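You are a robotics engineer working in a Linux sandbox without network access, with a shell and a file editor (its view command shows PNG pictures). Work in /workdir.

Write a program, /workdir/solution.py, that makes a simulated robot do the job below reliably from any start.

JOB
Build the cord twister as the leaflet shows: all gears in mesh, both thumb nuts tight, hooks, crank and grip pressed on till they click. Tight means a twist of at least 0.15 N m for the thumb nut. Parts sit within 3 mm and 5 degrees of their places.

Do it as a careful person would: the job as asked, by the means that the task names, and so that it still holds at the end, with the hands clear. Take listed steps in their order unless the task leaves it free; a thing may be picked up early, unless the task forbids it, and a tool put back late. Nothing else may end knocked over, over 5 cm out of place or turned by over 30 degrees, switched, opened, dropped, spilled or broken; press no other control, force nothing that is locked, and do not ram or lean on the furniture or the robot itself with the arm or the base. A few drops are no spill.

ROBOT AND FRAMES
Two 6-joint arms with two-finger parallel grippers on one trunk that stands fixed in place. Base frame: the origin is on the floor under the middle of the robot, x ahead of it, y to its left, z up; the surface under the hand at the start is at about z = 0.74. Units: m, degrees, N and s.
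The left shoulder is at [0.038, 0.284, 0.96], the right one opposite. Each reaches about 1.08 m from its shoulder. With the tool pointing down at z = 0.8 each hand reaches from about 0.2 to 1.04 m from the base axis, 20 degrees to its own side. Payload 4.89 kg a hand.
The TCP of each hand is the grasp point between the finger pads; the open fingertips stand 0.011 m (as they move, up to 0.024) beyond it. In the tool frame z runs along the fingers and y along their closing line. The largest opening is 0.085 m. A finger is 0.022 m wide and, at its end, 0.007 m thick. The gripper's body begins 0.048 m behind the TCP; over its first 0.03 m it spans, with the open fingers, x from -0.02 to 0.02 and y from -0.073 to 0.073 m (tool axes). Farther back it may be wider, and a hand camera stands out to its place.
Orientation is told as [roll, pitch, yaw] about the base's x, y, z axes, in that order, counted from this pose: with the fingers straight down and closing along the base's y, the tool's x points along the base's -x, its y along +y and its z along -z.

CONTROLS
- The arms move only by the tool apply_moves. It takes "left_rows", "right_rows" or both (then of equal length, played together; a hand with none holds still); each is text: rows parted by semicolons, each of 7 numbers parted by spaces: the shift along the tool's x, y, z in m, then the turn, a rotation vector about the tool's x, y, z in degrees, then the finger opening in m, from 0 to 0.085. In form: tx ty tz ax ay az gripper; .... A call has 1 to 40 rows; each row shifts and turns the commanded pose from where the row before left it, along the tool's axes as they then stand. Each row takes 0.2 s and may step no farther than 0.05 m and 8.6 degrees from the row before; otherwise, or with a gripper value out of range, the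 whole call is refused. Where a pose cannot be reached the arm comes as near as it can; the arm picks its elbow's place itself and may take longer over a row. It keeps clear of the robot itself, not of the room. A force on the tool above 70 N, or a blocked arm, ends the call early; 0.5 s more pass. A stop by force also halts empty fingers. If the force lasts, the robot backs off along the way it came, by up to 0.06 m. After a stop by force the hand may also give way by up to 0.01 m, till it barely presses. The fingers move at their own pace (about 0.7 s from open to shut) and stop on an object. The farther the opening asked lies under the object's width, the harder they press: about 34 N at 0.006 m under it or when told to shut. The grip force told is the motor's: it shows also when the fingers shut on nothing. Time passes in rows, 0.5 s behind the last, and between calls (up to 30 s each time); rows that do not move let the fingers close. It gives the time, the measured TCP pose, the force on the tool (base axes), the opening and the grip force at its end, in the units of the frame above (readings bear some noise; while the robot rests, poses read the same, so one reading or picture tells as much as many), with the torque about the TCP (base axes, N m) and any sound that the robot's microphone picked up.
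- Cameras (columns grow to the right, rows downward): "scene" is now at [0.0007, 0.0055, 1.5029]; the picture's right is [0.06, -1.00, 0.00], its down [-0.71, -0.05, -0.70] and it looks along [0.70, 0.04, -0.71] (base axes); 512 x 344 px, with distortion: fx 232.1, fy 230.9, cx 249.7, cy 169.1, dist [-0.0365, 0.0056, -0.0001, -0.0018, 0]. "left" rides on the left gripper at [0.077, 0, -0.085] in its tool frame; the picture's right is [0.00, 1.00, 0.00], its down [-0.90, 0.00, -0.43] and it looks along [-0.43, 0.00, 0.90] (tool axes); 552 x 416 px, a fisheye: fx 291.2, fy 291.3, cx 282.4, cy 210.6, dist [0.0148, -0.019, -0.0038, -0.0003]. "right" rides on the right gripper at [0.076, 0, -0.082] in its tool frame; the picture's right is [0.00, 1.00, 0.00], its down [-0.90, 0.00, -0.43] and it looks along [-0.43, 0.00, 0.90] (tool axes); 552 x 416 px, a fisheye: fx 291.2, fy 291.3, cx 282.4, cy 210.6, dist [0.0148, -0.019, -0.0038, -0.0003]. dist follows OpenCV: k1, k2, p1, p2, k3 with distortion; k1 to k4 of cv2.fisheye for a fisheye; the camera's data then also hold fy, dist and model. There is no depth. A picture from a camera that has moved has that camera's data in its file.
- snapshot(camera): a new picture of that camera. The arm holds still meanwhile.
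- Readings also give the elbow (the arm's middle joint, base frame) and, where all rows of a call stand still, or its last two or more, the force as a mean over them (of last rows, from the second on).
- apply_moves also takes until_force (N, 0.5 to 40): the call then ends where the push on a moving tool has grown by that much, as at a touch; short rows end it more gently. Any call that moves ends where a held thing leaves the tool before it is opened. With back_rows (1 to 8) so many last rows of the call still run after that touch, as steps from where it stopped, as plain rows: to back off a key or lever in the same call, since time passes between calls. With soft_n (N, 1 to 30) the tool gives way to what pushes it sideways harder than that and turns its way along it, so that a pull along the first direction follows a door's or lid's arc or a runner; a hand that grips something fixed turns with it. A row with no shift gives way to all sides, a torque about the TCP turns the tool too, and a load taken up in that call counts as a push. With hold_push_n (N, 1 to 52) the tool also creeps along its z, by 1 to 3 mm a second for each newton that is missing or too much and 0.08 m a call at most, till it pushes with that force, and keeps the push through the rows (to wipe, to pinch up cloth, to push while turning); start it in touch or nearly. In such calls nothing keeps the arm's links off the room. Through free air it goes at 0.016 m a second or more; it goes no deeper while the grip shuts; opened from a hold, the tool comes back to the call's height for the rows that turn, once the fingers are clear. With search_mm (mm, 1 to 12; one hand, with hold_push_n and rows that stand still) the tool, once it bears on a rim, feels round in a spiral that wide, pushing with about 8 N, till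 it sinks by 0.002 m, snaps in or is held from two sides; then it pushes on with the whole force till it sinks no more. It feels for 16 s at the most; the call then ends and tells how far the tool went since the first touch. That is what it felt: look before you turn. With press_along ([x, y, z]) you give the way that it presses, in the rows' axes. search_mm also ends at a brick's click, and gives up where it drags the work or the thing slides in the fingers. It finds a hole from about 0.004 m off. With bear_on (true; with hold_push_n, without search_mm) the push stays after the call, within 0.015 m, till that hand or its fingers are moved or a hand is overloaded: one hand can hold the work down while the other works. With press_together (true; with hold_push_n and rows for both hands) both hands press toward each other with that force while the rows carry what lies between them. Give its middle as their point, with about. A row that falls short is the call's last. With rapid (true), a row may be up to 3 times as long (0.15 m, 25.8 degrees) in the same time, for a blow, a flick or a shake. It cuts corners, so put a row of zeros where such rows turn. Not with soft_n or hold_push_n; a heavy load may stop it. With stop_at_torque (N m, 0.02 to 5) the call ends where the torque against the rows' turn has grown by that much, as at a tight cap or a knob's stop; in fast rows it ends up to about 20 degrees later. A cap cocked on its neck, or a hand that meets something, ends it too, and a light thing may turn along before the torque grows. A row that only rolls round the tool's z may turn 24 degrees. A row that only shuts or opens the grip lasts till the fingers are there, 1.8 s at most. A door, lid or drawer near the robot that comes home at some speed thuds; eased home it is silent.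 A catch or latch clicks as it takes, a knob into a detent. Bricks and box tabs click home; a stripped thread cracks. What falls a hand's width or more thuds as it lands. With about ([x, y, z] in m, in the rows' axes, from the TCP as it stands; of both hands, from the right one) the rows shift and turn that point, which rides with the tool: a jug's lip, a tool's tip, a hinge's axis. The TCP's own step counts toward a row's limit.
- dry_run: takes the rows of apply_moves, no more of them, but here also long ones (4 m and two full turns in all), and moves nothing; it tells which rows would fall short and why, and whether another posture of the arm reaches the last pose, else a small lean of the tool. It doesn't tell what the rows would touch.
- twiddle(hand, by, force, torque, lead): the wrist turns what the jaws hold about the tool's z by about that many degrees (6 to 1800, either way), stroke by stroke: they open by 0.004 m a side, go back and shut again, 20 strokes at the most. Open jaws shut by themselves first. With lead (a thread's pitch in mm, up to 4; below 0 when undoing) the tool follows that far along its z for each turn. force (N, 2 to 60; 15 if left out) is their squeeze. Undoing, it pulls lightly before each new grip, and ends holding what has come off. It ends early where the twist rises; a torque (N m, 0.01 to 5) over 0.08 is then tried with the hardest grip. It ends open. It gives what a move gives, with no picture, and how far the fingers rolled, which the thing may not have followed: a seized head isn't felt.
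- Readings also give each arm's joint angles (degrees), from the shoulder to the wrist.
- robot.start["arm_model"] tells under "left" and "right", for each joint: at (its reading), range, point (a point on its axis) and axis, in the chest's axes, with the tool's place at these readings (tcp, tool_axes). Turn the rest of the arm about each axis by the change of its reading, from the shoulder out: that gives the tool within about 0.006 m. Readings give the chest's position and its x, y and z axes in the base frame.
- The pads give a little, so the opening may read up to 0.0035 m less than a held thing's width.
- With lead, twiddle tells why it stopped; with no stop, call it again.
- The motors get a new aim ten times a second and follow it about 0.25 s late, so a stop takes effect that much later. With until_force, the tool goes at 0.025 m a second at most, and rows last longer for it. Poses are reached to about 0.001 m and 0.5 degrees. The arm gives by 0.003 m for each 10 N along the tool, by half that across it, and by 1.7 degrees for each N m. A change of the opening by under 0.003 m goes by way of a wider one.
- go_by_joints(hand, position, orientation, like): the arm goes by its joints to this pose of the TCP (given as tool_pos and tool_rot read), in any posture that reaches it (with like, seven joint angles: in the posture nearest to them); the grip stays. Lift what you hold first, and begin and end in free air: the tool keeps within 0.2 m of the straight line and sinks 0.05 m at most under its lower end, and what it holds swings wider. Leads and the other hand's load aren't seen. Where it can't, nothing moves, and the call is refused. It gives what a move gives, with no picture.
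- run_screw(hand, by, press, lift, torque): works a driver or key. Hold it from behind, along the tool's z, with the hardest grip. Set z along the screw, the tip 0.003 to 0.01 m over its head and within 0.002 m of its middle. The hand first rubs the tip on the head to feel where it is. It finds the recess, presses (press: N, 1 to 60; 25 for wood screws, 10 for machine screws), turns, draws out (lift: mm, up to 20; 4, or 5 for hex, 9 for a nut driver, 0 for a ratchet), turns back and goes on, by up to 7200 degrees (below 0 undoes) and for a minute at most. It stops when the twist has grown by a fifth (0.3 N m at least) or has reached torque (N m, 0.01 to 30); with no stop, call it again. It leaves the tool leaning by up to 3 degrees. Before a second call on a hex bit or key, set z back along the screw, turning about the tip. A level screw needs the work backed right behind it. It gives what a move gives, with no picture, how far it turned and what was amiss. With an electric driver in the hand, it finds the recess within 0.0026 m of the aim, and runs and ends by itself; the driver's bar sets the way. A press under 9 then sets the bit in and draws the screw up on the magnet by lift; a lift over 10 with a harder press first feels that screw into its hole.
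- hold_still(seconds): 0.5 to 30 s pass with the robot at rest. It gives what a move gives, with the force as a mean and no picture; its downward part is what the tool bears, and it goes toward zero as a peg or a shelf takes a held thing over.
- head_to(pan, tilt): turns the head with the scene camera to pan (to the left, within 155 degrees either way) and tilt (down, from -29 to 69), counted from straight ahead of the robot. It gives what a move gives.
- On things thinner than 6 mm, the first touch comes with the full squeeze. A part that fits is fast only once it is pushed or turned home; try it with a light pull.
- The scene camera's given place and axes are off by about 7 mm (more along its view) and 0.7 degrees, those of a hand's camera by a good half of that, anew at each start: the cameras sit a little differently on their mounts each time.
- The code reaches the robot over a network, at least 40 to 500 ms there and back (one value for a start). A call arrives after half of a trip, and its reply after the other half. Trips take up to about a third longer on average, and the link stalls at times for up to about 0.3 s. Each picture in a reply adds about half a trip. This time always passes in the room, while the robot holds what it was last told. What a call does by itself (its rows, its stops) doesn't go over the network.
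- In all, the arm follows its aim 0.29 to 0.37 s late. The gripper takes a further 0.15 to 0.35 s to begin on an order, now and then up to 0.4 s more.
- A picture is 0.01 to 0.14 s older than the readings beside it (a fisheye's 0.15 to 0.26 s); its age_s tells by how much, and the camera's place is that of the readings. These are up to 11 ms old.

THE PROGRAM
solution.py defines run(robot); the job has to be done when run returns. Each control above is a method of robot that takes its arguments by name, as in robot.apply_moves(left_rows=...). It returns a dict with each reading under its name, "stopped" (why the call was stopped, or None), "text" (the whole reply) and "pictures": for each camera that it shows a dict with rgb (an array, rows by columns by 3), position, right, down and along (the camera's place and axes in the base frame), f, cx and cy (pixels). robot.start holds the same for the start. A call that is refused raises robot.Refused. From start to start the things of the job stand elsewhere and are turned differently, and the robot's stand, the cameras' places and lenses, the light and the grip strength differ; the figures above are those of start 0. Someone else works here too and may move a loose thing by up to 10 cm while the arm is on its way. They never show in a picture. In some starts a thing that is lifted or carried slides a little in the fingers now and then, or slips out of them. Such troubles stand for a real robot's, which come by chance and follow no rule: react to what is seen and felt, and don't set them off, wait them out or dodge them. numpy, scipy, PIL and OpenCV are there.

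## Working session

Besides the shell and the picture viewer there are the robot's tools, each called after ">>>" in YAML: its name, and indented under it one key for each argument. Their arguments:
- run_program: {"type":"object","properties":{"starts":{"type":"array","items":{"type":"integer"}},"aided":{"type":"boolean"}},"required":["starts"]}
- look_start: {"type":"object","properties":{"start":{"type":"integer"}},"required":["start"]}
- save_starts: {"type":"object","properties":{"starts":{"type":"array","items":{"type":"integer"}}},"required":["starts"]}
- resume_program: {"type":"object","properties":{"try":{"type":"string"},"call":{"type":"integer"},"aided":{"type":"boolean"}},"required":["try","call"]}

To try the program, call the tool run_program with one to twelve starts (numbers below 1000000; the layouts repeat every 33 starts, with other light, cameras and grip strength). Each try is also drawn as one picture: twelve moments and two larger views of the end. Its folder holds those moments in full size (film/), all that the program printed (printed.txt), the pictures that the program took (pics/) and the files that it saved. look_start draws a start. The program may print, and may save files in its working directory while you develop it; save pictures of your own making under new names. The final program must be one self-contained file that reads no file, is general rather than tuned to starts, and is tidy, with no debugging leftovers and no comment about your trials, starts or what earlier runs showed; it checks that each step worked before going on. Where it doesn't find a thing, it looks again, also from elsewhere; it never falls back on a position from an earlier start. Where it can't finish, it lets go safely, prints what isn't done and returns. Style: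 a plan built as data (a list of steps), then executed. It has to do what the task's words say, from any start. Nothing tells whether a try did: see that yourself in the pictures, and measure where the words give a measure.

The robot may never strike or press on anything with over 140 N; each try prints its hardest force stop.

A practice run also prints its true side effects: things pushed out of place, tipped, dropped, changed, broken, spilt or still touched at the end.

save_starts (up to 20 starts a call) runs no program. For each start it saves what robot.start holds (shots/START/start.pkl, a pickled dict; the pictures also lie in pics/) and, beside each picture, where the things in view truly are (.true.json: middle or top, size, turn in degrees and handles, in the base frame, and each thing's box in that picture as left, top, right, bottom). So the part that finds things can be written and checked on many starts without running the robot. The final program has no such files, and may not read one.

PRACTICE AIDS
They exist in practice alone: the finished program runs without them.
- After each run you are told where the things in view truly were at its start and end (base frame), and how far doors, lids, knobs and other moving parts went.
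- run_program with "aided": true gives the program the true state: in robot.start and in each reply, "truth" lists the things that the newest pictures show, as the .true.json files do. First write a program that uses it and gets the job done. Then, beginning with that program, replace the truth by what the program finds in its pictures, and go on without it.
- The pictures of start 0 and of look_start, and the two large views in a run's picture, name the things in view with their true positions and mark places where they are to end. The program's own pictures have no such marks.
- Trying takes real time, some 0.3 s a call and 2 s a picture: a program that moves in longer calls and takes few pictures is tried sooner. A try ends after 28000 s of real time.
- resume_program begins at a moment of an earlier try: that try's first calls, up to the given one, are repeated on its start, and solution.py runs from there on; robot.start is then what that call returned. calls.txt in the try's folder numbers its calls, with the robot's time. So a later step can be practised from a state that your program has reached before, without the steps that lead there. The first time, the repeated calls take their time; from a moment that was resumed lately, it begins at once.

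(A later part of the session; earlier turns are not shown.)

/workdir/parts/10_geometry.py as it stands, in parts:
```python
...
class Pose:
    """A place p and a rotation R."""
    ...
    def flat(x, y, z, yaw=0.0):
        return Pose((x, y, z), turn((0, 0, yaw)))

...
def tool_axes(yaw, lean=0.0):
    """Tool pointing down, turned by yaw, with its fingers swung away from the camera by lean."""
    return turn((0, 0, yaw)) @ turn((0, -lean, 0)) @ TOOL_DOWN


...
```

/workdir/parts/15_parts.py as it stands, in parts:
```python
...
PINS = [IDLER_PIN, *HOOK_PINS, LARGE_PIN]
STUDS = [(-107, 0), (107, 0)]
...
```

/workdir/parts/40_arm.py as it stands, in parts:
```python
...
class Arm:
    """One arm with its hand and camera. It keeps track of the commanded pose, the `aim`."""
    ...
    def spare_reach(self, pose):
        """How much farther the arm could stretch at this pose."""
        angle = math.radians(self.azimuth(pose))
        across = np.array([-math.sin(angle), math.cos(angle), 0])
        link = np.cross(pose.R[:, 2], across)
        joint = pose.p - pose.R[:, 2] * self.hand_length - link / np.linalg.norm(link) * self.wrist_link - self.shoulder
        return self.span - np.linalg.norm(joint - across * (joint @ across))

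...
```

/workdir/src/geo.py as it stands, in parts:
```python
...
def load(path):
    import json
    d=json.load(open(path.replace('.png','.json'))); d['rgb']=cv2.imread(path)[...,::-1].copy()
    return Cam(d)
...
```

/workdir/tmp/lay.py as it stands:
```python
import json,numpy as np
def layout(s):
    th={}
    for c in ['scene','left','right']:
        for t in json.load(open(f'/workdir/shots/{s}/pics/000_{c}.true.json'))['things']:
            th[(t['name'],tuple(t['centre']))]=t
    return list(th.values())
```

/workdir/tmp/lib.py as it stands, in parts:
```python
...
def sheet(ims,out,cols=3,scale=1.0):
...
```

```bash
cd /workdir; cat tmp/dev.py tmp/e0.py tmp/e4.py; cat tmp/b1.py tmp/lib.py
```

```text
# ---- dev harness
import pickle, os
np.set_printoptions(precision=2,suppress=True,linewidth=200)
LOG=open('log.txt','w',buffering=1); VIEWS=[]
def say(*a):
    print(*a,file=LOG)
class Spy:
    def __init__(s,r): s.r=r; s.start=r.start; s.Refused=r.Refused; s.n=0; s.seen=list(r.start.get('truth') or [])
    def __getattr__(s,name):
        f=getattr(s.r,name)
        def call(**k):
            s.n+=1
            rep=f(**k)
            if name!='snapshot':
                open('texts.txt','a').write('#%d %s %s\n%s\n\n'%(s.n,name,{a:(b if not a.endswith('rows') or a=='back_rows' else b.count(';')+1) for a,b in k.items()},'\n'.join(l for l in rep['text'].split('\n') if not any(w in l for w in ('joint','elbow','chest','head pan')) and not l.startswith('right_' if ('left_rows' in k or k.get('hand')=='left') else 'left_'))))
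            else: s.pic=rep['pictures'][k['camera']]; s.truth=rep.get('truth'); s.seen+=s.truth or []
            return rep
        return call
_look=Arm.look
def look(self,tag=''):
    v=_look(self)
    e=dict(tag=tag,hand=self.hand,pic=self.robot.pic,tool=(self.tool.p,self.tool.R),aim=(self.aim.p,self.aim.R),width=self.width,mount=(self.mount.p,self.mount.R),grey=self.grey,truth=self.robot.truth,call=self.robot.n)
    pickle.dump(e,open('v%03d.pkl'%self.robot.n,'wb')); v.call=self.robot.n
    return v
Arm.look=look
def mm(v): return np.round(np.array(v)*1000,1)
TABLE=0.74
def park(a): a.move(Leg(a.drawn_in(Pose((*a.aim.p[:2],max(a.aim.p[2],0.9)),a.aim.R))),Leg(Pose((0.55,a.side*0.5,1.0),tool_axes(0))))
def table_grey(view,grey):
    g=np.stack(np.meshgrid(np.arange(0.62,1.0,0.01),np.arange(-0.6,0.5,0.01)),-1).reshape(-1,2)
    px=view.project(np.c_[g,np.full(len(g),0.74)]); k=np.round(px[view.shows(px)]).astype(int)
    return np.median(view.rgb[k[:,1],k[:,0]],0)*grey
def cal(a,base):
    c=base.p; az=a.azimuth(Pose(c,tool_axes(0))); views=[]
    for yaw,lean,d in ((-110,0,0.2),(-45,25,0.2),(0,0,0.17),(45,-10,0.24),(110,10,0.2)):
        R=tool_axes(az+yaw,lean); eye=np.array([0.077,0,-0.085]); ax=np.array([-0.25,0,0.968])
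        a.move(Leg(a.drawn_in(Pose(c-R@(eye+ax*d),R)),rest=2)); views.append(a.look('cal'))
        if len(views)==1: a.grey=table_grey(views[0],a.grey); views[0]=a.look('cal')
    a.mount,pose,q=calibrate(views,base); say(a.hand,'cal',mm(a.mount.p),mm(pose.p),pose.yaw,q)
    return pose
def grasp_pose(kind,p,yaw):
    return Pose((p[0],p[1],p[2]+kind.tip_height+finger_length(kind.grip_width)),tool_axes(yaw))
def travel(a,pose,width=None,z=0.87):
    up=lambda q:Pose((*q.p[:2],max(z,q.p[2])),q.R)
    return a.move(Leg(up(a.aim),step=0.03),Leg(up(pose),width),Leg(pose,step=0.02,rest=2))
def pick(a,kind,guess,yaw,extra=0.018):
    w=kind.grip_width+extra
    travel(a,grasp_pose(kind,guess.p,yaw).raised(kind.height-kind.tip_height+0.012),w)
    v=a.look('pick'); pose,q=locate(v,kind,guess,0.008)
    say('#',v.call,'pick',kind.name,'found',mm(pose.p-guess.p),round(pose.yaw,1),'q',round(q,2))
    g=grasp_pose(kind,pose.p,yaw)
    ok=a.move(Leg(g.raised(kind.height-kind.tip_height+0.004),step=0.01),Leg(g,step=0.004,rest=1),until_force=6)
    say(' down',ok,mm(a.tool.p-g.p),a.force)
    a.move(Leg(a.aim,max(0,kind.grip_width-0.007),rest=2))
    say(' shut',mm(a.tool.p-g.p),mm(a.width),a.reply[a.hand+'_grasp_force'],a.force)
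    held=a.tool.inverse()@pose; held.p[1]=0
    return held
def inhand(a,v,kind,held,loose=False):
    R=a.tool.R; F=np.zeros((6,5)); F[:3,0]=R[:,0]*3; F[:3,1]=R[:,1]*1.5; F[:3,2]=UP*(3 if loose else 0.05); F[3:,3]=R[:,1]*(5 if loose else 0.3); F[5,4]=5
    pose,q=refine(v,kind,a.tool@held,F,(4,3,2))
    new=a.tool.inverse()@pose
    say('#',v.call,' inhand',loose,mm(new.p),'was',mm(held.p),'turn',turn_vector(new.R@held.R.T),'q',round(q,2))
    return new
def solids_of(kind,pose): return [pose(s) for s in kind.solids] if kind.solids else []
def see_base(a,v,base,behind=()):
    pose,q=refine(v,BASE,base,np.diag([3.,3,0,0,0,2]),(4,3,2),behind)
    say('#',v.call,' base',mm(pose.p-base.p),round(wrap(pose.yaw-base.yaw),2),'q',round(q,2))
    return pose
def seat(base,uv,z=0): return base((uv[0]*MM,uv[1]*MM,z*MM))
def tool_for(held,p,tyaw):
    R=tool_axes(tyaw); return Pose(p-R@held.p,R)

def heard(a): return [l for l in a.reply['text'].split('\n') if not l.startswith(('left','right','time','chest','head')) and l]
def resync(a):
    a.aim=Pose(a.tool.p,tool_axes(tool_yaw(a.tool.R)))
def leave(a,kind,extra=0.010,up=0.04):
    a.move(Leg(a.aim,kind.grip_width+extra,rest=3),Leg(a.aim.raised(up),step=0.01,rest=2))
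def descend(a,goal,top,force=15):
    a.move(Leg(goal.raised(top+0.004),step=0.004),Leg(goal.raised(top+0.001),step=0.001,rest=1)); say(' above',mm(a.tool.p-goal.p),a.force)
    ok=a.move(Leg(goal.raised(-0.002),step=0.0015,rest=1),until_force=force)
    say(' in',ok,mm(a.tool.p-goal.p),'aim',mm(a.aim.p-goal.p),a.force,a.reply[a.hand+'_wrist_torque'],heard(a))
def push(a,goal,n=10,rows=5,**k):
    a.move(Leg(a.aim,rest=rows),hold_push_n=n,**k)
    say(' push',n,k,mm(a.tool.p-goal.p),a.force,mm(a.width),heard(a)); resync(a)
def setup(robot):
    robot=Spy(robot); arms={h:Arm(robot,h) for h in ('left','right')}
    return robot,arms
def truths(robot,n):
    out={}
    for t in robot.seen:
        if t['name']==n and t['foot_top_z'][0]<(0.745 if n!='cross plate' else 0.76): out[tuple(np.round(t['centre'][:2],2))]=Pose.flat(*t['centre'][:2],t['foot_top_z'][0] if n=='cross plate' else TABLE,t['yaw'])
    return list(out.values())
def restore(robot,run='010_start0'):
    robot,arms=setup(robot); st=pickle.load(open(f'/workdir/runs/{run}/state.pkl','rb')); robot.seen=st['seen']
    for h,a in arms.items():
        a.mount=Pose(*st['mount'][h]); a.grey=st['grey'][h]; a.opening=min(WIDE,max(0,a.width)); resync(a)
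    return robot,arms,{h:Pose(*b) for h,b in st['B'].items()}
_setup=setup
def setup(robot):
    st=pickle.load(open('/workdir/shots/0/start.pkl','rb'))
    if 'arm_model' not in robot.start or 'left' not in robot.start.get('pictures',{}):
        robot.start['arm_model']=st['arm_model']; robot.start['pictures']=st['pictures']
    return _setup(robot)
def run(robot):
    robot,arms=setup(robot); tr=lambda n:truths(robot,n)
    base=tr('twister base')[0].raised(SHEET_HEIGHT); B={}
    park(arms['right']); B['left']=cal(arms['left'],base); park(arms['left']); B['right']=cal(arms['right'],base)
    pickle.dump(dict(mount={h:(a.mount.p,a.mount.R) for h,a in arms.items()},grey={h:a.grey for h,a in arms.items()},B={h:(b.p,b.R) for h,b in B.items()},seen=robot.seen),open('state.pkl','wb'))
    def put(a,kind,guess,uv,mate,yaw0,yaw1,top=12):
        held=pick(a,kind,guess,yaw0); base=B[a.hand]
        travel(a,tool_for(held,seat(base,uv,top+(6 if mate is None else 12)),yaw1))
        v=a.look('hover'); held=inhand(a,v,kind,held)
        own=solids_of(kind,a.tool@held); base=see_base(a,v,base,own)
        if mate is not None:
            mk,muv=mate; c=seat(base,muv)
            poses=[Pose.flat(*c,y) for y in np.arange(0,mk.period,2)]
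            sc=[contrast(v,mk,p,np.zeros((1,2)),own)[0] for p in poses]
            mp,q=refine(v,mk,poses[int(np.argmax(sc))],np.diag([.5,.5,0,0,0,5]),(3,2),own)
            say(' mate',mm(mp.p-c),round(mp.yaw,1),round(q,2))
            phi=bearing(seat(base,uv)-c); na,nb=360/mk.period,360/kind.period
            want=phi+180-(180-na*(phi-mp.yaw))/nb
            yaw1+=wrap(want-(Pose(R=tool_axes(yaw1))@held).yaw,kind.period)
        goal=tool_for(held,seat(base,uv),yaw1)
        descend(a,goal,top*MM); pushed=a.tool.p[2]-goal.p[2]>0.0015
        if pushed: push(a,goal,10,search_mm=3)
        a.look('in'); leave(a,kind)
        if pushed: a.set_aim(a.aim)
        v=a.look('after'); pose,q=locate(v,kind,Pose.flat(*seat(base,uv),0),0.003)
        say('#',v.call,' after',mm(pose.p-seat(base,uv)),round(pose.yaw,1),round(q,2))
    r,l=arms['right'],arms['left']
    put(r,IDLER,tr('idler gear')[0],IDLER_PIN,None,0,0); park(r)
    for g,uv,y in zip(tr('hook gear'),HOOK_PINS,(90,-90,0,90)):
        put(l,HOOK_GEAR,g,uv,(IDLER,IDLER_PIN),0,y)
    put(l,LARGE_GEAR,tr('large gear')[0],LARGE_PIN,(HOOK_GEAR,HOOK_PINS[0]),0,90)
    park(l)
    r.set_aim(r.aim); sp=sorted(tr('spacer'),key=lambda p:p.p[1])
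    put(r,SPACER,sp[0],STUDS[1],None,0,-90,31)
    put(r,SPACER,sp[1],STUDS[0],None,0,90,31)
    park(r)
    # plate
    a=l; a.set_aim(a.aim); guess=tr('cross plate')[0]; guess.p[2]=0.756; kind=PLATE; base=B['left']
    gp=lambda pose:grasp_pose(kind,pose((-0.007,0,0)),pose.yaw+180)
    travel(a,gp(guess).raised(0.03),0.048); v=a.look('plate'); pose,q=refine(v,kind,guess,ON_TABLE,(6,4,3,2)); say('#',v.call,'plate',mm(pose.p-guess.p),pose.yaw,q)
    g=gp(pose); ok=a.move(Leg(g.raised(0.012),step=0.01),Leg(g,step=0.003,rest=1),until_force=6); say(' down',ok,mm(a.tool.p-g.p))
    a.move(Leg(a.aim,0.02,rest=3)); say(' shut',mm(a.width),a.force,a.reply['left_grasp_force']); held=a.tool.inverse()@pose
    target=lambda b:b@Pose((0,0,0.0095))
    travel(a,(target(base)@held.inverse()).raised(0.03))
    for k in range(2):
        v=a.look('hover'); R=a.tool.R; F=np.zeros((6,6)); F[:3,0]=R[:,0]*3; F[:3,1]=R[:,1]*2; F[2,2]=1; F[3:,3]=R[:,1]*2; F[5,4]=2; F[3:,5]=R[:,0]*0.3
        pose,q=refine(v,kind,a.tool@held,F,(5,4,3,2)); new=a.tool.inverse()@pose; say('#',v.call,'inhand',mm(new.p),mm(held.p),turn_vector(new.R@held.R.T),q); held=new
        own=[pose(block((-121,121),(-15,15),(0,8))),pose(block((10,40),(-52,52),(0,8)))]
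        base=see_base(a,v,base,own); goal=target(base)@held.inverse()
        a.move(Leg(goal.raised(0.026),step=0.002,rest=2))
    descend(a,goal,0.0217); say(turn_vector(a.tool.R@goal.R.T))
    if a.tool.p[2]-goal.p[2]>0.0015: a.look('stuck'); push(a,goal,10,search_mm=3)
    a.look('in'); leave(a,kind,up=0.05); v=a.look('after'); pose,q=refine(v,kind,target(base),np.diag([2.,2,3,2,2,1]),(4,3,2)); say('#',v.call,'after',mm(pose.p-target(base).p),pose.tilt,q)
    park(l); a=r; a.set_aim(a.aim)
    def bring(kind,guess,uv,z,top,yaw0,yaw1,off=(0,0)):
        held=pick(a,kind,guess,yaw0); base=B['right']
        travel(a,tool_for(held,seat(base,uv,z+top+8),yaw1))
        v=a.look('hover'); held=inhand(a,v,kind,held); base=B['right']=see_base(a,v,base)
        goal=tool_for(held,seat(base,uv,z),yaw1); descend(a,goal,top*MM,8); return goal
    for nut,uv,yaw in zip(tr('thumb nut'),STUDS,(90,-90)):
        goal=bring(NUT,nut,uv,17.5,13.7,0,yaw); a.look('nut')
        for k in range(5):
            a.note(robot.twiddle(hand='right',by=1800,force=15,torque=0.25,lead=1.0)); say(' twiddle',mm(a.tool.p-goal.p),round(tool_yaw(a.tool.R)),mm(a.width),a.reply['time_s'],heard(a),a.reply['stopped'])
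            a.look('nut')
            if a.tool.p[2]-goal.p[2]<0.001 or a.reply['stopped']: break
        resync(a); a.opening=a.width; leave(a,NUT,up=0.05); a.set_aim(a.aim); a.look('after')
    def press(kind,guess,uv,z,top,yaw0,yaw1):
        goal=bring(kind,guess,uv,z,top,yaw0,yaw1)
        push(a,goal,10,search_mm=3)
        for n in (20,30,45):
            if a.tool.p[2]-goal.p[2]>0.0005 or n==20: push(a,goal,n)
        a.look('in'); leave(a,kind,0.007,up=0.05); a.set_aim(a.aim); a.look('after')
    hooks=sorted(tr('cord hook'),key=lambda p:p.p[1])
    for h,uv,yaw in zip(hooks[:2],HOOK_PINS[:2],(-90,-90)): press(HOOK,h,uv,22.7,7.3,0,yaw)
    c=tr('crank')[0]; c=Pose(c((-0.0107,0,0)),c.R)
    press(CRANK,c,LARGE_PIN,22.7,7.3,c.yaw,-90)
    press(GRIP,tr('crank grip')[0],(LARGE_PIN[0]+25,0),34.7,7.5,0,-90)
    park(r); print('done')
exec(open('/workdir/tmp/lib.py').read())
import time
from lay import layout
np.set_printoptions(precision=2,suppress=True,linewidth=200)
WANT={IDLER:1,HOOK_GEAR:4,LARGE_GEAR:1,SPACER:2,NUT:2,HOOK:4,CRANK:1,GRIP:1}
ims=[]
for s in (0,2,4,6,9,12):
    log,truth=load8(s); st=pickle.load(open(f'/workdir/shots/{s}/start.pkl','rb')); t0=time.time()
    V={}; C={}
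    for h in ('left','right'):
        ang=Rotation.from_euler('xyz',st[h+'_tool_rot'],degrees=True); e0=dict(pic=st['pictures'][h],tool=(st[h+'_tool_pos'],ang.as_matrix()@TOOL_DOWN),width=0.085)
        grey=table_colour(mkview(e0,None,np.ones(3)))
        V[h]=[mkview(e,stated(e0),grey) for e in log if e['hand']==h and e['tag']=='survey']
        C[h]=[mkview(e,stated(e0),grey) for e in log if e['hand']==h and e['tag']=='cal']
    views=V['left']+V['right']
    top=table_top(views); base,q=find_large(views,BASE,[TABLE+SHEET_HEIGHT],depth_in(top)>-0.1); b=[t for t in truth if t['name']=='twister base'][0]
    for h in V:
        m,base,q2=calibrate(C[h],base)
        for v in V[h]: v.remount(m)
    base=facing_pins(C['left']+C['right'],base)
    print(s,'base',round(q,2),round(q2,2),(base.p[:2]-b['centre'][:2])*1000,round(wrap(base.yaw-b['yaw']),1),round(time.time()-t0,1))
    pl,q=find_large(views,PLATE,[TABLE+REST_HEIGHT,TABLE],(depth_in(top)>-0.03)&~footprint(base(BASE.shell()),0.02)); b=[t for t in truth if t['name']=='cross plate'][0]
    print(' plate',round(q,2),(pl.p-b['centre'])*1000,round(wrap(pl.yaw-b['yaw']),1),round(time.time()-t0,1))
    top=table_top(views)
    _c=confirm; QS=[]
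    def confirm(views,kind,guess):
        p,q=_c(views,kind,guess); QS.append((kind,p,q)); return p,q
    things=find_small(views,WANT,TABLE,(depth_in(top)>-0.045)&~footprint(base(BASE.shell()),0.004)&~footprint(pl(block((-121,121),(-15,15),[0])),0.004)); confirm=_c
    T=truth+layout(s); out=[]
    for th in things:
        d=min([gap(t['centre'],th.pose((0.0107*(th.kind is CRANK),0,0))) for t in T if t['name']==th.kind.name]+[9]); q=[x[2] for x in QS if x[1] is th.pose][0]
        out.append(f"{th.kind.name[-6:]} {q:.2f} {d*1000:.0f}")
    print(' ',len(things),out,round(time.time()-t0,1))
    print('  rejected',[(k.name,p.p[:2],round(q,2)) for k,p,q in QS if q>0.45 and not any(p is t.pose for t in things)])
    im=np.clip(mosaic(views,TABLE)*140,0,255).astype(np.uint8); cv2.drawContours(im,cv2.findContours(top.astype(np.uint8),0,1)[0],-1,(255,0,0),1)
    for th in things: cv2.circle(im,tuple(int(c) for c in cells(th.pose.p)[::-1]),int(th.kind.radius/CELL)+3,(0,255,0),1)
    ims.append(im[::-1,::-1])
sheet(ims,'/workdir/tmp/m.png',2,1.2)
import glob,pickle,sys
src=''.join(open(f).read() for f in sorted(glob.glob('/workdir/parts/*.py')))
exec(compile(src,'parts','exec'))
sys.path.insert(0,'/workdir/tmp')
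def load8(s):
    d=pickle.load(open(f'/workdir/runs/008_start{s}/log.pkl','rb')); return d['log'],d['truth']
def stated(e):
    c=e['pic']; return Pose(*e['tool']).inverse()@Pose(c['position'],Rotation.from_matrix(np.array([c['right'],c['down'],c['along']],float).T).as_matrix())
def mkview(e,mount=None,grey=None):
    return View(e['pic'],e.get('grey',np.full(3,130.)) if grey is None else grey,Pose(*e['tool']),mount or (Pose(*e['mount']) if 'mount' in e else stated(e)),e['width'])
def sheet(ims,out,cols=3,scale=1.0):
    ims=[cv2.resize(i,None,fx=scale,fy=scale,interpolation=cv2.INTER_CUBIC) if scale!=1 else i for i in ims]
    h=max(i.shape[0] for i in ims); w=max(i.shape[1] for i in ims)
    rows=(len(ims)+cols-1)//cols; o=np.zeros((rows*h,cols*w,3),np.uint8)
    for k,i in enumerate(ims):
        if i.ndim==2: i=np.dstack([i]*3)
        o[k//cols*h:k//cols*h+i.shape[0],k%cols*w:k%cols*w+i.shape[1]]=i
    cv2.imwrite(out,o[...,::-1])
```

```bash
cd /workdir; cat tmp/lay.py; cat tmp/show.py; ls shots/0 shots/0/pics; cat runs/012_start0/log.txt | head -120; ls runs/012_start0 | head -30
```

```text
import json,numpy as np
def layout(s):
    th={}
    for c in ['scene','left','right']:
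        for t in json.load(open(f'/workdir/shots/{s}/pics/000_{c}.true.json'))['things']:
            th[(t['name'],tuple(t['centre']))]=t
    return list(th.values())
exec(open('/workdir/tmp/lib.py').read())
import os
def ld(run,n):
    e=pickle.load(open(f'/workdir/runs/{run}/v{n:03d}.pkl','rb')); return e,mkview(e)
if __name__=='__main__':
    run=sys.argv[1]; cols=int(sys.argv[2]); sc=float(sys.argv[3]); ims=[]
    crop=os.environ.get('CROP')
    for n in sys.argv[4:]:
        e,v=ld(run,int(n)); im=e['pic']['rgb']
        if crop: a,b,c,d=map(int,crop.split(',')); im=im[b:d,a:c]
        im=cv2.resize(im[::-1,::-1],None,fx=sc,fy=sc,interpolation=cv2.INTER_CUBIC); cv2.putText(im,f"{n} {e['tag']}",(5,20),0,0.6,(0,255,0),2); ims.append(im)
    sheet(ims,'/workdir/tmp/m.png',cols)
shots/0:
pics
start.pkl

shots/0/pics:
000_left.json
000_left.png
000_left.true.json
000_right.json
000_right.png
000_right.true.json
000_scene.json
000_scene.png
000_scene.true.json
left cal [ 76.1   4.6 -84.4] [777.9 -49.9 761.8] -89.98932462024447 0.9796238244514106
right cal [ 78.6  -0.2 -95. ] [778.  -50.  761.8] -89.9487170191368 0.9877675840978594
# 26 pick idler gear found [0.6 0.  0. ] -88.7 q 0.94
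 down True [ 0.5 -0.1  0.1] [ 0.  -0.9 -0.2]
 shut [ 0.5 -0.1  0.2] 16.0 33.7 [ 0.3 -0.6  1.3]
# 30  inhand False [ 0.5  0.1 34.5] was [ 0.4  0.  34.5] turn [ 0.   -0.09 -0.02] q 0.94
# 30  base [0.2 0.3 0. ] -0.02 q 0.98
 above [-0.2 -0.2 13.7] [ 0.2  0.8 -0.1]
 in True [ 0.5 -0.2  0.4] aim [ 0.  0. -2.] [-0.5  0.4  3.4] [0.0, 0.0, 0.03] []
# 35  after [ 0.4 -0.2  0. ] 1.3 0.95
# 38 pick hook gear found [0.5 0.1 0. ] -61.1 q 0.95
 down True [-0.7 -0.5  0. ] [ 0.1 -1.1 -0.1]
 shut [-0.7 -0.4  0. ] 16.3 21.6 [0.1 0.1 0.5]
# 42  inhand False [-0.4 -0.1 34.3] was [-0.6  0.  34.3] turn [ 0.   -0.04  0.08] q 0.98
# 42  base [ 0.1 -0.   0. ] 0.05 q 0.99
 mate [0.1 0.1 0. ] 1.4 0.99
 above [ 0.6 -0.5 12.2] [-0.9  0.7  1.5]
 in True [0.  0.1 0.2] aim [ 0.  0. -2.] [-2.4  1.7  6.6] [0.0, 0.0, 0.02] []
# 47  after [0.1 0.3 0. ] 14.2 0.93
# 49 pick hook gear found [0.5 0.6 0. ] 126.5 q 0.96
 down True [ 0.4  0.4 -0.5] [-0.3  0.3 -0.5]
 shut [ 0.4  0.4 -0.5] 15.5 23.4 [0.7 0.2 0. ]
# 53  inhand False [ 0.1 -0.  33.8] was [ 0.4  0.  33.8] turn [0.   0.09 0.26] q 0.97
# 53  base [ 0. -1.  0.] 0.03 q 0.96
 mate [0.  0.8 0. ] 1.1 0.8
 above [ 0.6 -0.3 11.7] [ 0.2  0.1 -0.9]
 in True [0.2 0.2 0. ] aim [ 0.  0. -2.] [-1.3  1.7  5.1] [0.01, -0.03, -0.01] []
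# 58  after [-0.   0.1  0. ] 13.8 0.88
# 60 pick hook gear found [0.3 0.  0. ] 79.3 q 0.96
 down True [-0.5  0.1 -1.5] [ 0.2  0.2 -0.6]
 shut [-0.5  0.1 -1.6] 15.7 23.7 [-0.5  0.6  0. ]
# 64  inhand False [-0.4  0.1 32.7] was [-0.6  0.  32.7] turn [ 0.   -0.1  -0.12] q 0.96
# 64  base [-0.  -0.3  0. ] 0.08 q 0.87
 mate [0.4 0.4 0. ] 1.3 0.93
 above [ 0.2  0.7 11.3] [ 0.  -0.9  0.4]
 in True [ 0.6 -0.   0.4] aim [ 0.  0. -2.] [-1.7  0.4  7.1] [0.02, 0.03, 0.03] []
# 69  after [ 1.  -0.1  0. ] 13.7 0.91
# 71 pick hook gear found [0.1 0.6 0. ] -83.1 q 0.95
 down True [ 0.1  1.4 -2.4] [-0.2 -0.1 -0.3]
 shut [ 0.1  1.2 -1.7] 16.1 23.4 [-0.1  0.2  2.4]
# 75  inhand False [ 0.  -0.  32.6] was [ 0.3  0.  32.6] turn [-0.    0.09 -0.4 ] q 0.96
# 75  base [ 0.3 -0.3  0. ] -0.04 q 0.98
 mate [0.2 0.8 0. ] 2.1 0.73
 above [ 0.4 -0.3 11.9] [-1.2  0.7  4.3]
 in False [ 0.5 -0.  11. ] aim [ 0.  0. 11.] [-0.8  0.5  0.5] [0.05, 0.05, 0.0] ["stopped in row 9 (left hand): the force on the tool changed by as much as was asked; the commanded pose now lies on the row's line, as far along as the tool got"]
 push 10 {'search_mm': 3} [-0.1  0.4  0. ] [0.1 0.3 2. ] 15.8 ['the left tool went since the first touch: [-0.0006, 0.0006, -0.0111]', 'stopped in row 6 (left hand): it sank and bears again, or is held from two sides; the commanded pose is now the measured one']
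# 82  after [-0.1  0.6  0. ] 13.6 0.95
# 84 pick large gear found [0.1 0.1 0. ] -148.1 q 0.96
 down True [0.  1.2 0.4] [-0.2 -0.7 -0.5]
 shut [0.  1.2 0.5] 15.8 23.5 [-0.3 -0.2 -0.4]
# 88  inhand False [-0.1  0.1 34.8] was [ 0.1  0.  34.8] turn [ 0.    0.03 -0.07] q 0.98
# 88  base [0.2 0.  0. ] 0.02 q 0.97
 mate [ 0.3 -0.5  0. ] 14.3 0.97
 above [ 1.1  0.6 14. ] [ 0.4  0.  -0.8]
 in True [-0.  -0.   0.2] aim [ 0.  0. -2.] [-1.7  4.1  4. ] [0.06, 0.13, -0.01] []
# 93  after [-0.   0.2  0. ] 10.5 0.98
# 97 pick spacer found [0.4 0.3 0. ] 31.3 q 0.96
 down True [-0.1 -0.1  0.7] [ 0.2 -0.1 -0.4]
 shut [-0.1 -0.1  0.6] 15.8 34.1 [ 0.1 -0.1  0.7]
# 101  inhand False [-0.1  0.2 26.9] was [-0.1  0.  26.9] turn [-0.   -0.01  5.14] q 1.0
# 101  base [0.1 0.  0. ] 0.0 q 1.0
 above [-0.5 -0.5 32.2] [ 0.1 -0.5  0.3]
 in True [-0.6 -0.7  0.2] aim [ 0.  0. -2.] [-0.4 -0.5  6.5] [-0.01, 0.01, -0.02] []
# 106  after [-0.4 -0.6  0. ] 0.9 0.87
# 108 pick spacer found [-0. -0.  0.] -131.2 q 0.99
 down True [-1.1 -0.9  0.2] [0.5 0.1 0.9]
 shut [-1.1 -0.9  0.3] 15.6 33.6 [ 0.5 -0.9  0.1]
# 112  inhand False [-1.3  0.1 26.6] was [-1.1  0.  26.6] turn [0.   0.01 5.07] q 1.0
# 112  base [ 0.1 -0.   0. ] -0.03 q 1.0
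 above [-0.2 -0.5 31.5] [ 0.2 -0.4  0.3]
 in True [ 0.4  0.4 -0. ] aim [ 0.  0. -2.] [-0.4  0.   3.9] [-0.07, 0.01, 0.0] []
# 117  after [0.4 0.5 0. ] -10.1 0.88
# 121 plate [ 0.4 -0.   0. ] -93.97973689178238 0.9755555555555555
 down True [-0.9  0.8  0.8]
 shut 30.1 [-0.8 -0.3  0. ] 31.2
# 125 inhand [ 8.1  0.2 24.8] [ 7.7 -1.  25.9] [ 0.14 -0.12  0.01] 0.8134556574923547
# 125  base [-0.1  0.   0. ] 0.02 q 0.98
# 127 inhand [ 8.1  0.2 24.8] [ 8.1  0.2 24.8] [ 0.06 -0.11 -0.  ] 0.8251533742331288
# 127  base [ 0.3 -0.   0. ] -0.0 q 1.0
 above [-0.2 -0.4 23.2] [-0.2  0.5 -0.9]
 in True [-0.1 -0.   1.2] aim [ 0.  0. -2.] [0.6 0.7 6.2] [0.06, -0.01, -0.01] []
[ 0.13 -0.39  0.09]
# 133 after [ 0.2 -0.  -0.1] 0.6899247297248475 0.6770186335403726
# 137 pick thumb nut found [-0.1  0.6  0. ] -174.6 q 0.81
 down True [ 0.   1.1 -0.1] [ 0.  -0.4  0.4]
 shut [ 0.   0.3 -0.2] 26.2 32.8 [0.  0.8 0.3]
# 141  inhand False [-0.2  0.1 27.6] was [-0.   0.  27.6] turn [ 0.    0.02 -3.68] q 0.91
# 141  base [-0.1  0.1  0. ] -0.07 q 0.92
 above [ 0.  -0.8 15.1] [-0.1  0.2  0.3]
 in False [ 1.  -0.5 12.2] aim [ 0.   0.  12.2] [-0.1 -0.7  0.4] [0.0, 0.02, -0.03] ["stopped in row 7 (right hand): the force on the tool changed by as much as was asked; the commanded pose now lies on the row's line, as far along as the tool got"]
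 twiddle [ 0.2  0.6 10.7] -130 39.4 379.8 ['fingers rolled: 1120.0', 'strokes: 7'] None
 twiddle [-0.1  0.9 13.7] -44 0.0 409.3 ['fingers rolled: 78.0', 'strokes: 2', 'stopped: the grip shut on nothing'] the grip shut on nothing
# 153 pick thumb nut found [0.2 0.1 0. ] -8.2 q 0.88
 down True [ 0.2  0.8 -0.2] [ 0.1 -1.   0.2]
 shut [0.3 0.8 0. ] 25.9 32.9 [-0.3  0.4  2.2]
# 157  inhand False [ 0.1  0.1 27.8] was [ 0.3  0.  27.8] turn [-0.    0.09  2.67] q 0.92
# 157  base [0.7 0.5 0. ] -0.26 q 0.92
 above [-0.3  0.3 14.4] [ 0.7 -0.1  0.1]
 in False [-0.2 -0.1  5.8] aim [0.  0.  5.8] [ 0.3 -1.2  0.9] [0.0, 0.1, 0.0] ["stopped in row 11 (right hand): the force on the tool changed by as much as was asked; the commanded pose now lies on the row's line, as far along as the tool got"]
 twiddle [-0.5  1.   4.3] -139 38.9 498.8 ['fingers rolled: 950.0', 'strokes: 6'] None
 twiddle [-0.6  0.2  2.9] -139 38.9 564.6 ['fingers rolled: 900.0', 'strokes: 6'] None
 twiddle [-1.6  0.1  2.9] -60 38.9 602.4 ['fingers rolled: 302.0', 'strokes: 4', 'stopped: the twist at the wrist rose to the torque asked for'] the twist at the wrist rose to the torque asked for
# 171 pick cord hook found [0.5 0.4 0. ] 149.1 q 0.95
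 down True [-1.5  1.  -0. ] [-0.1 -0.3 -0.2]
 shut [-1.5  1.  -0. ] 20.7 33.1 [0.5 0.6 0.1]
# 175  inhand False [-1.6 -1.1 27. ] was [-1.5  0.  27. ] turn [ 0.   -0.02 -0.05] q 0.39
# 175  base [-1. -0.  0.] -0.54 q 1.0
 above [-0.5  0.5  9. ] [0.3 0.  0.4]
 in True [-0.9  0.2  0.5] aim [ 0.  0. -2.] [-1.9 -1.   7.5] [-0.06, 0.03, 0.01] ['heard: snap']
 push 10 {'search_mm': 3} [-2.7 -1.3  0.7] [-0.4 -0.6  1.4] 20.7 ['the right tool went since the first touch: [-0.0019, -0.0014, 0.0002]', 'stopped in row 6 (right hand): it sank and bears again, or is held from two sides; the commanded pose is now the measured one']
 push 20 {} [-2.2 -0.9  0.4] [-5.5 -2.3 18.9] 20.7 []
# 185 pick cord hook found [-0.6  0.1  0. ] -179.4 q 0.96
 down True [-0.1 -0.   0.6] [0.  0.  0.2]
 shut [-0.1 -0.   0.5] 20.9 32.6 [0.1 0.7 0.4]
# 189  inhand False [-0.4 -0.  27.5] was [-0.   0.  27.5] turn [ 0.   -0.04 -0.03] q 0.5
# 189  base [-1.1 -1.   0. ] 0.09 q 0.92
 above [ 0.  -0.2  8.6] [-0.3  0.6  0.8]
 in True [ 0.3 -0.2  0.4] aim [ 0.  0. -2.] [-1.9 -0.7  5.8] [-0.03, 0.08, 0.01] ['heard: snap']
 push 10 {'search_mm': 3} [-1.4 -1.2  0.7] [ 1.3 -0.4  1.6] 20.9 ['the right tool went since the first touch: [-0.0014, -0.0009, 0.0002]', 'stopped in row 6 (right hand): it sank and bears again, or is held from two sides; the commanded pose is now the measured one']
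 push 20 {} [-1.  -0.9  0.4] [-4.7 -2.2 20.2] 20.9 []
calls.txt
film
film.png
log.txt
pics
printed.txt
solution.py
state.pkl
texts.txt
v003.pkl
v004.pkl
v006.pkl
v008.pkl
v010.pkl
v012.pkl
v015.pkl
v016.pkl
v018.pkl
v020.pkl
v022.pkl
v024.pkl
v026.pkl
v030.pkl
v033.pkl
v035.pkl
v038.pkl
v042.pkl
v045.pkl
v047.pkl
v049.pkl
```

View /workdir/start0/pics/000_scene.png

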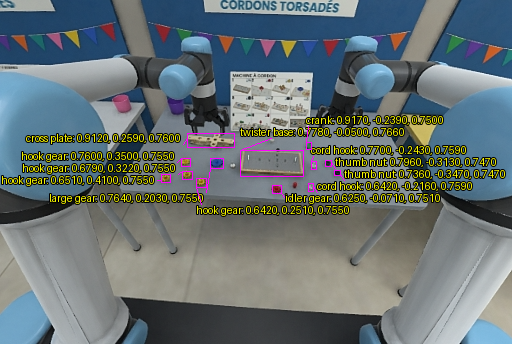

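View /workdir/tmp/leaflet.png

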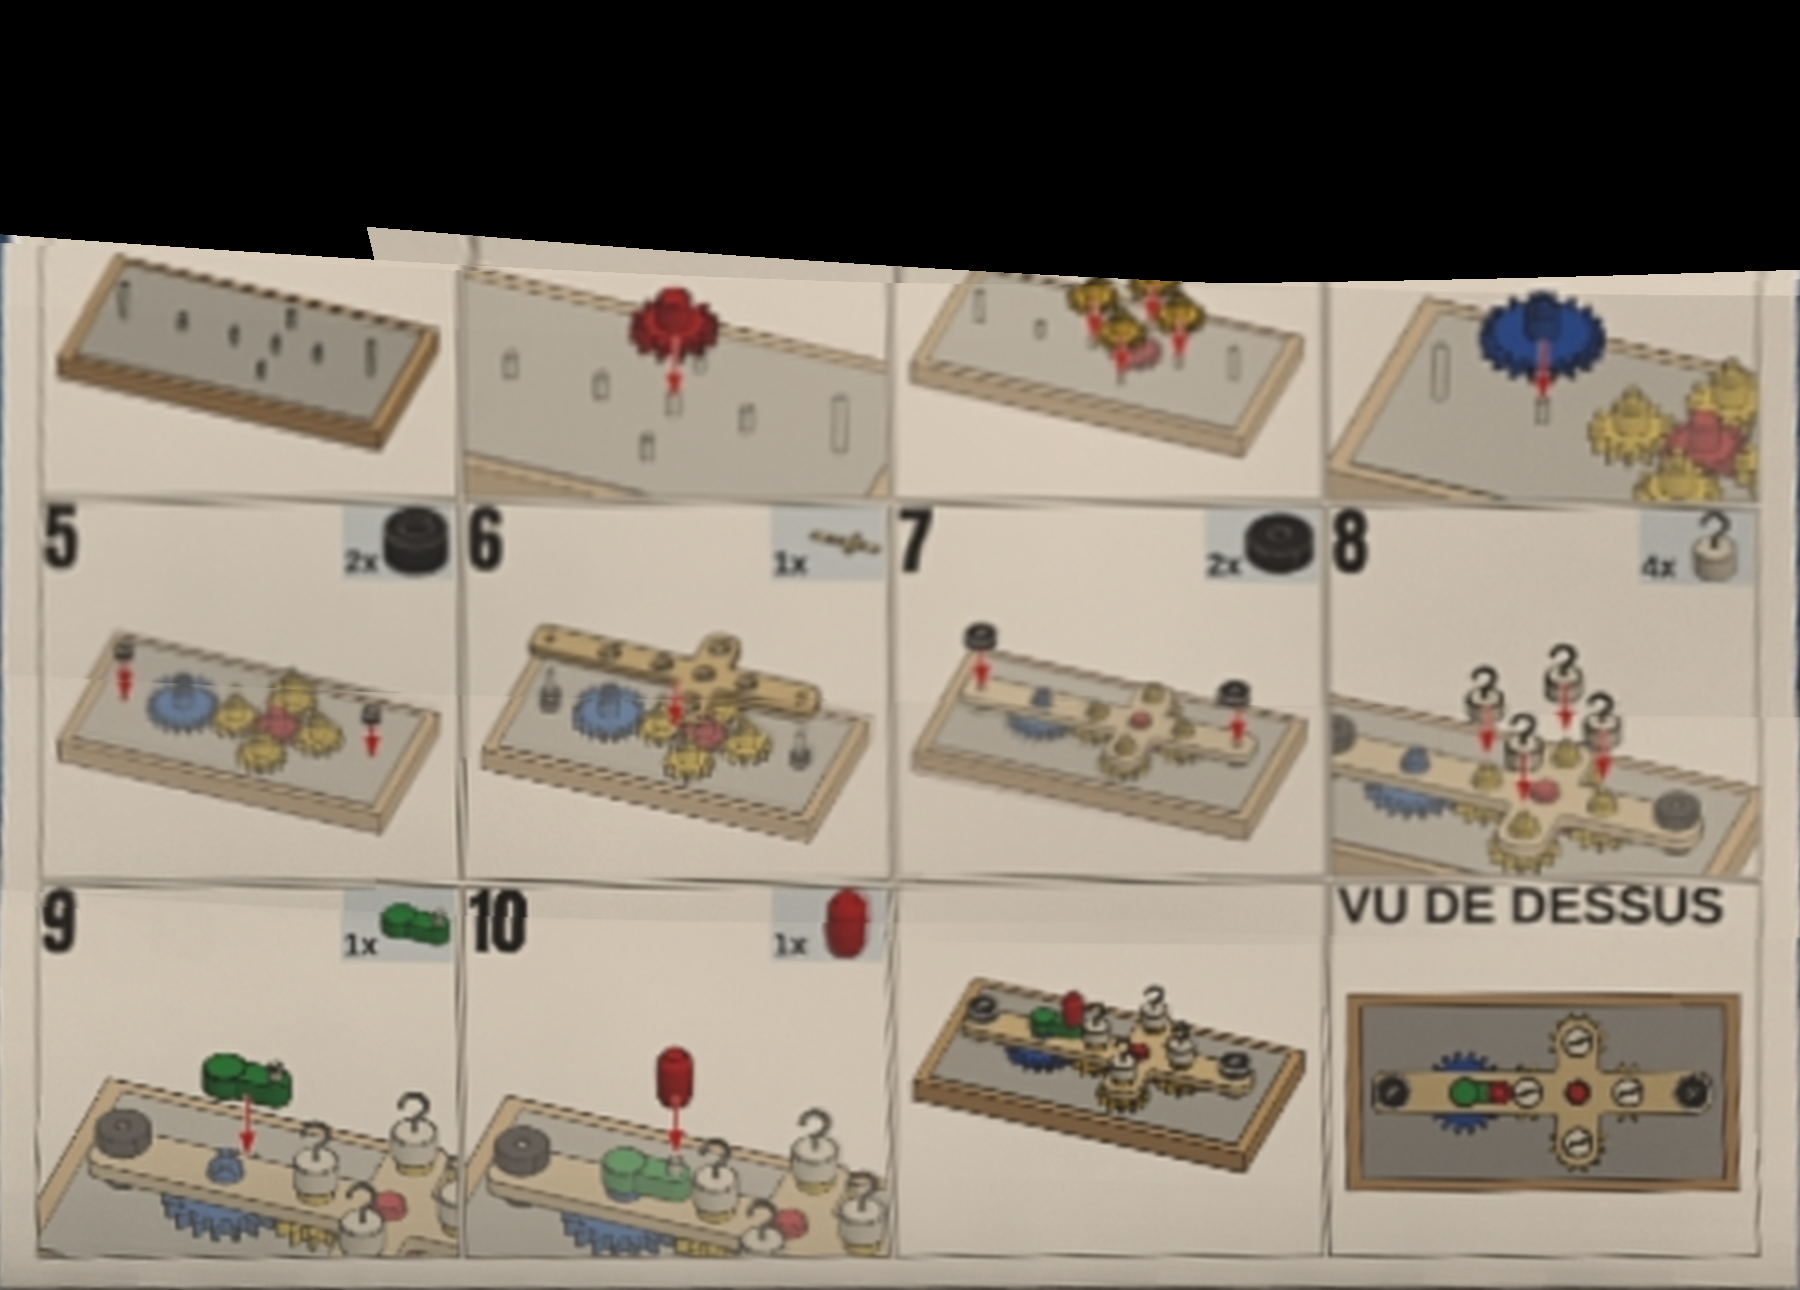

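```bash
cd /workdir; cat > tmp/c1.py <<'E'
exec(open('/workdir/tmp/lib.py').read())
from lay import layout
import matplotlib
E
python3 tmp/c1.py; cat > tmp/c1.py <<'E'
exec(open('/workdir/tmp/lib.py').read())
from lay import layout
class R: pass
ims=[]
for s in range(20):
    r=R(); r.start=pickle.load(open(f'/workdir/shots/{s}/start.pkl','rb')); A=[Arm(r,h) for h in ('left','right')]
    L=layout(s); im=np.full((330,640,3),255,np.uint8)
    P=lambda p:(int(320-p[1]*440),int(330-(p[0]-0.45)*440))
    for a,c in zip(A,((255,150,150),(150,150,255))):
        for lean in (0,):
            pts=[]
            for ang in np.arange(-80,80,2):
                d=np.array([math.cos(math.radians(ang)),math.sin(math.radians(ang)),0])
                for rr in np.arange(0.7,1.2,0.002):
                    p=a.shoulder+d*rr; p[2]=0.86
                    if a.spare_reach(Pose(p,tool_axes(ang,lean)))<0.008: break
                pts.append(P(p))
            cv2.polylines(im,[np.array(pts)],False,c,1)
    col={'idler gear':(255,0,0),'hook gear':(220,200,0),'large gear':(0,0,255),'spacer':(90,90,90),'thumb nut':(0,0,0),'cord hook':(180,180,220),'crank':(0,180,0),'crank grip':(255,0,200)}
    for t in L:
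        n=t['name']; p=Pose.flat(*t['centre'][:2],0,t['yaw'])
        if n in col: cv2.circle(im,P(t['centre']),6,col[n],-1)
        elif n=='twister base':
            cv2.polylines(im,[np.array([P(p((x,y,0))) for x,y in ((.14,.07),(-.14,.07),(-.14,-.07),(.14,-.07))])],True,(150,100,0),1)
            for u,v in PINS+STUDS: cv2.circle(im,P(p((u/1000,v/1000,0))),2,(150,100,0),-1)
        elif n=='cross plate':
            cv2.line(im,P(p((.121,0,0))),P(p((-.121,0,0))),(200,170,100),10); cv2.line(im,P(p((.025,.05,0))),P(p((.025,-.05,0))),(200,170,100),10)
        else: cv2.putText(im,n,P(t['centre']),0,0.4,(0,0,0))
    cv2.putText(im,f'{s} n={len(L)}',(5,20),0,0.7,(0,0,0),2); cv2.rectangle(im,(0,0),(639,329),(0,0,0))
    ims.append(im)
sheet(ims,'/workdir/tmp/m.png',3,1.0)
E
python3 tmp/c1.py
```

```text
Traceback (most recent call last):
  File "/workdir/tmp/c1.py", line 3, in <module>
    import matplotlib
ModuleNotFoundError: No module named 'matplotlib'
```

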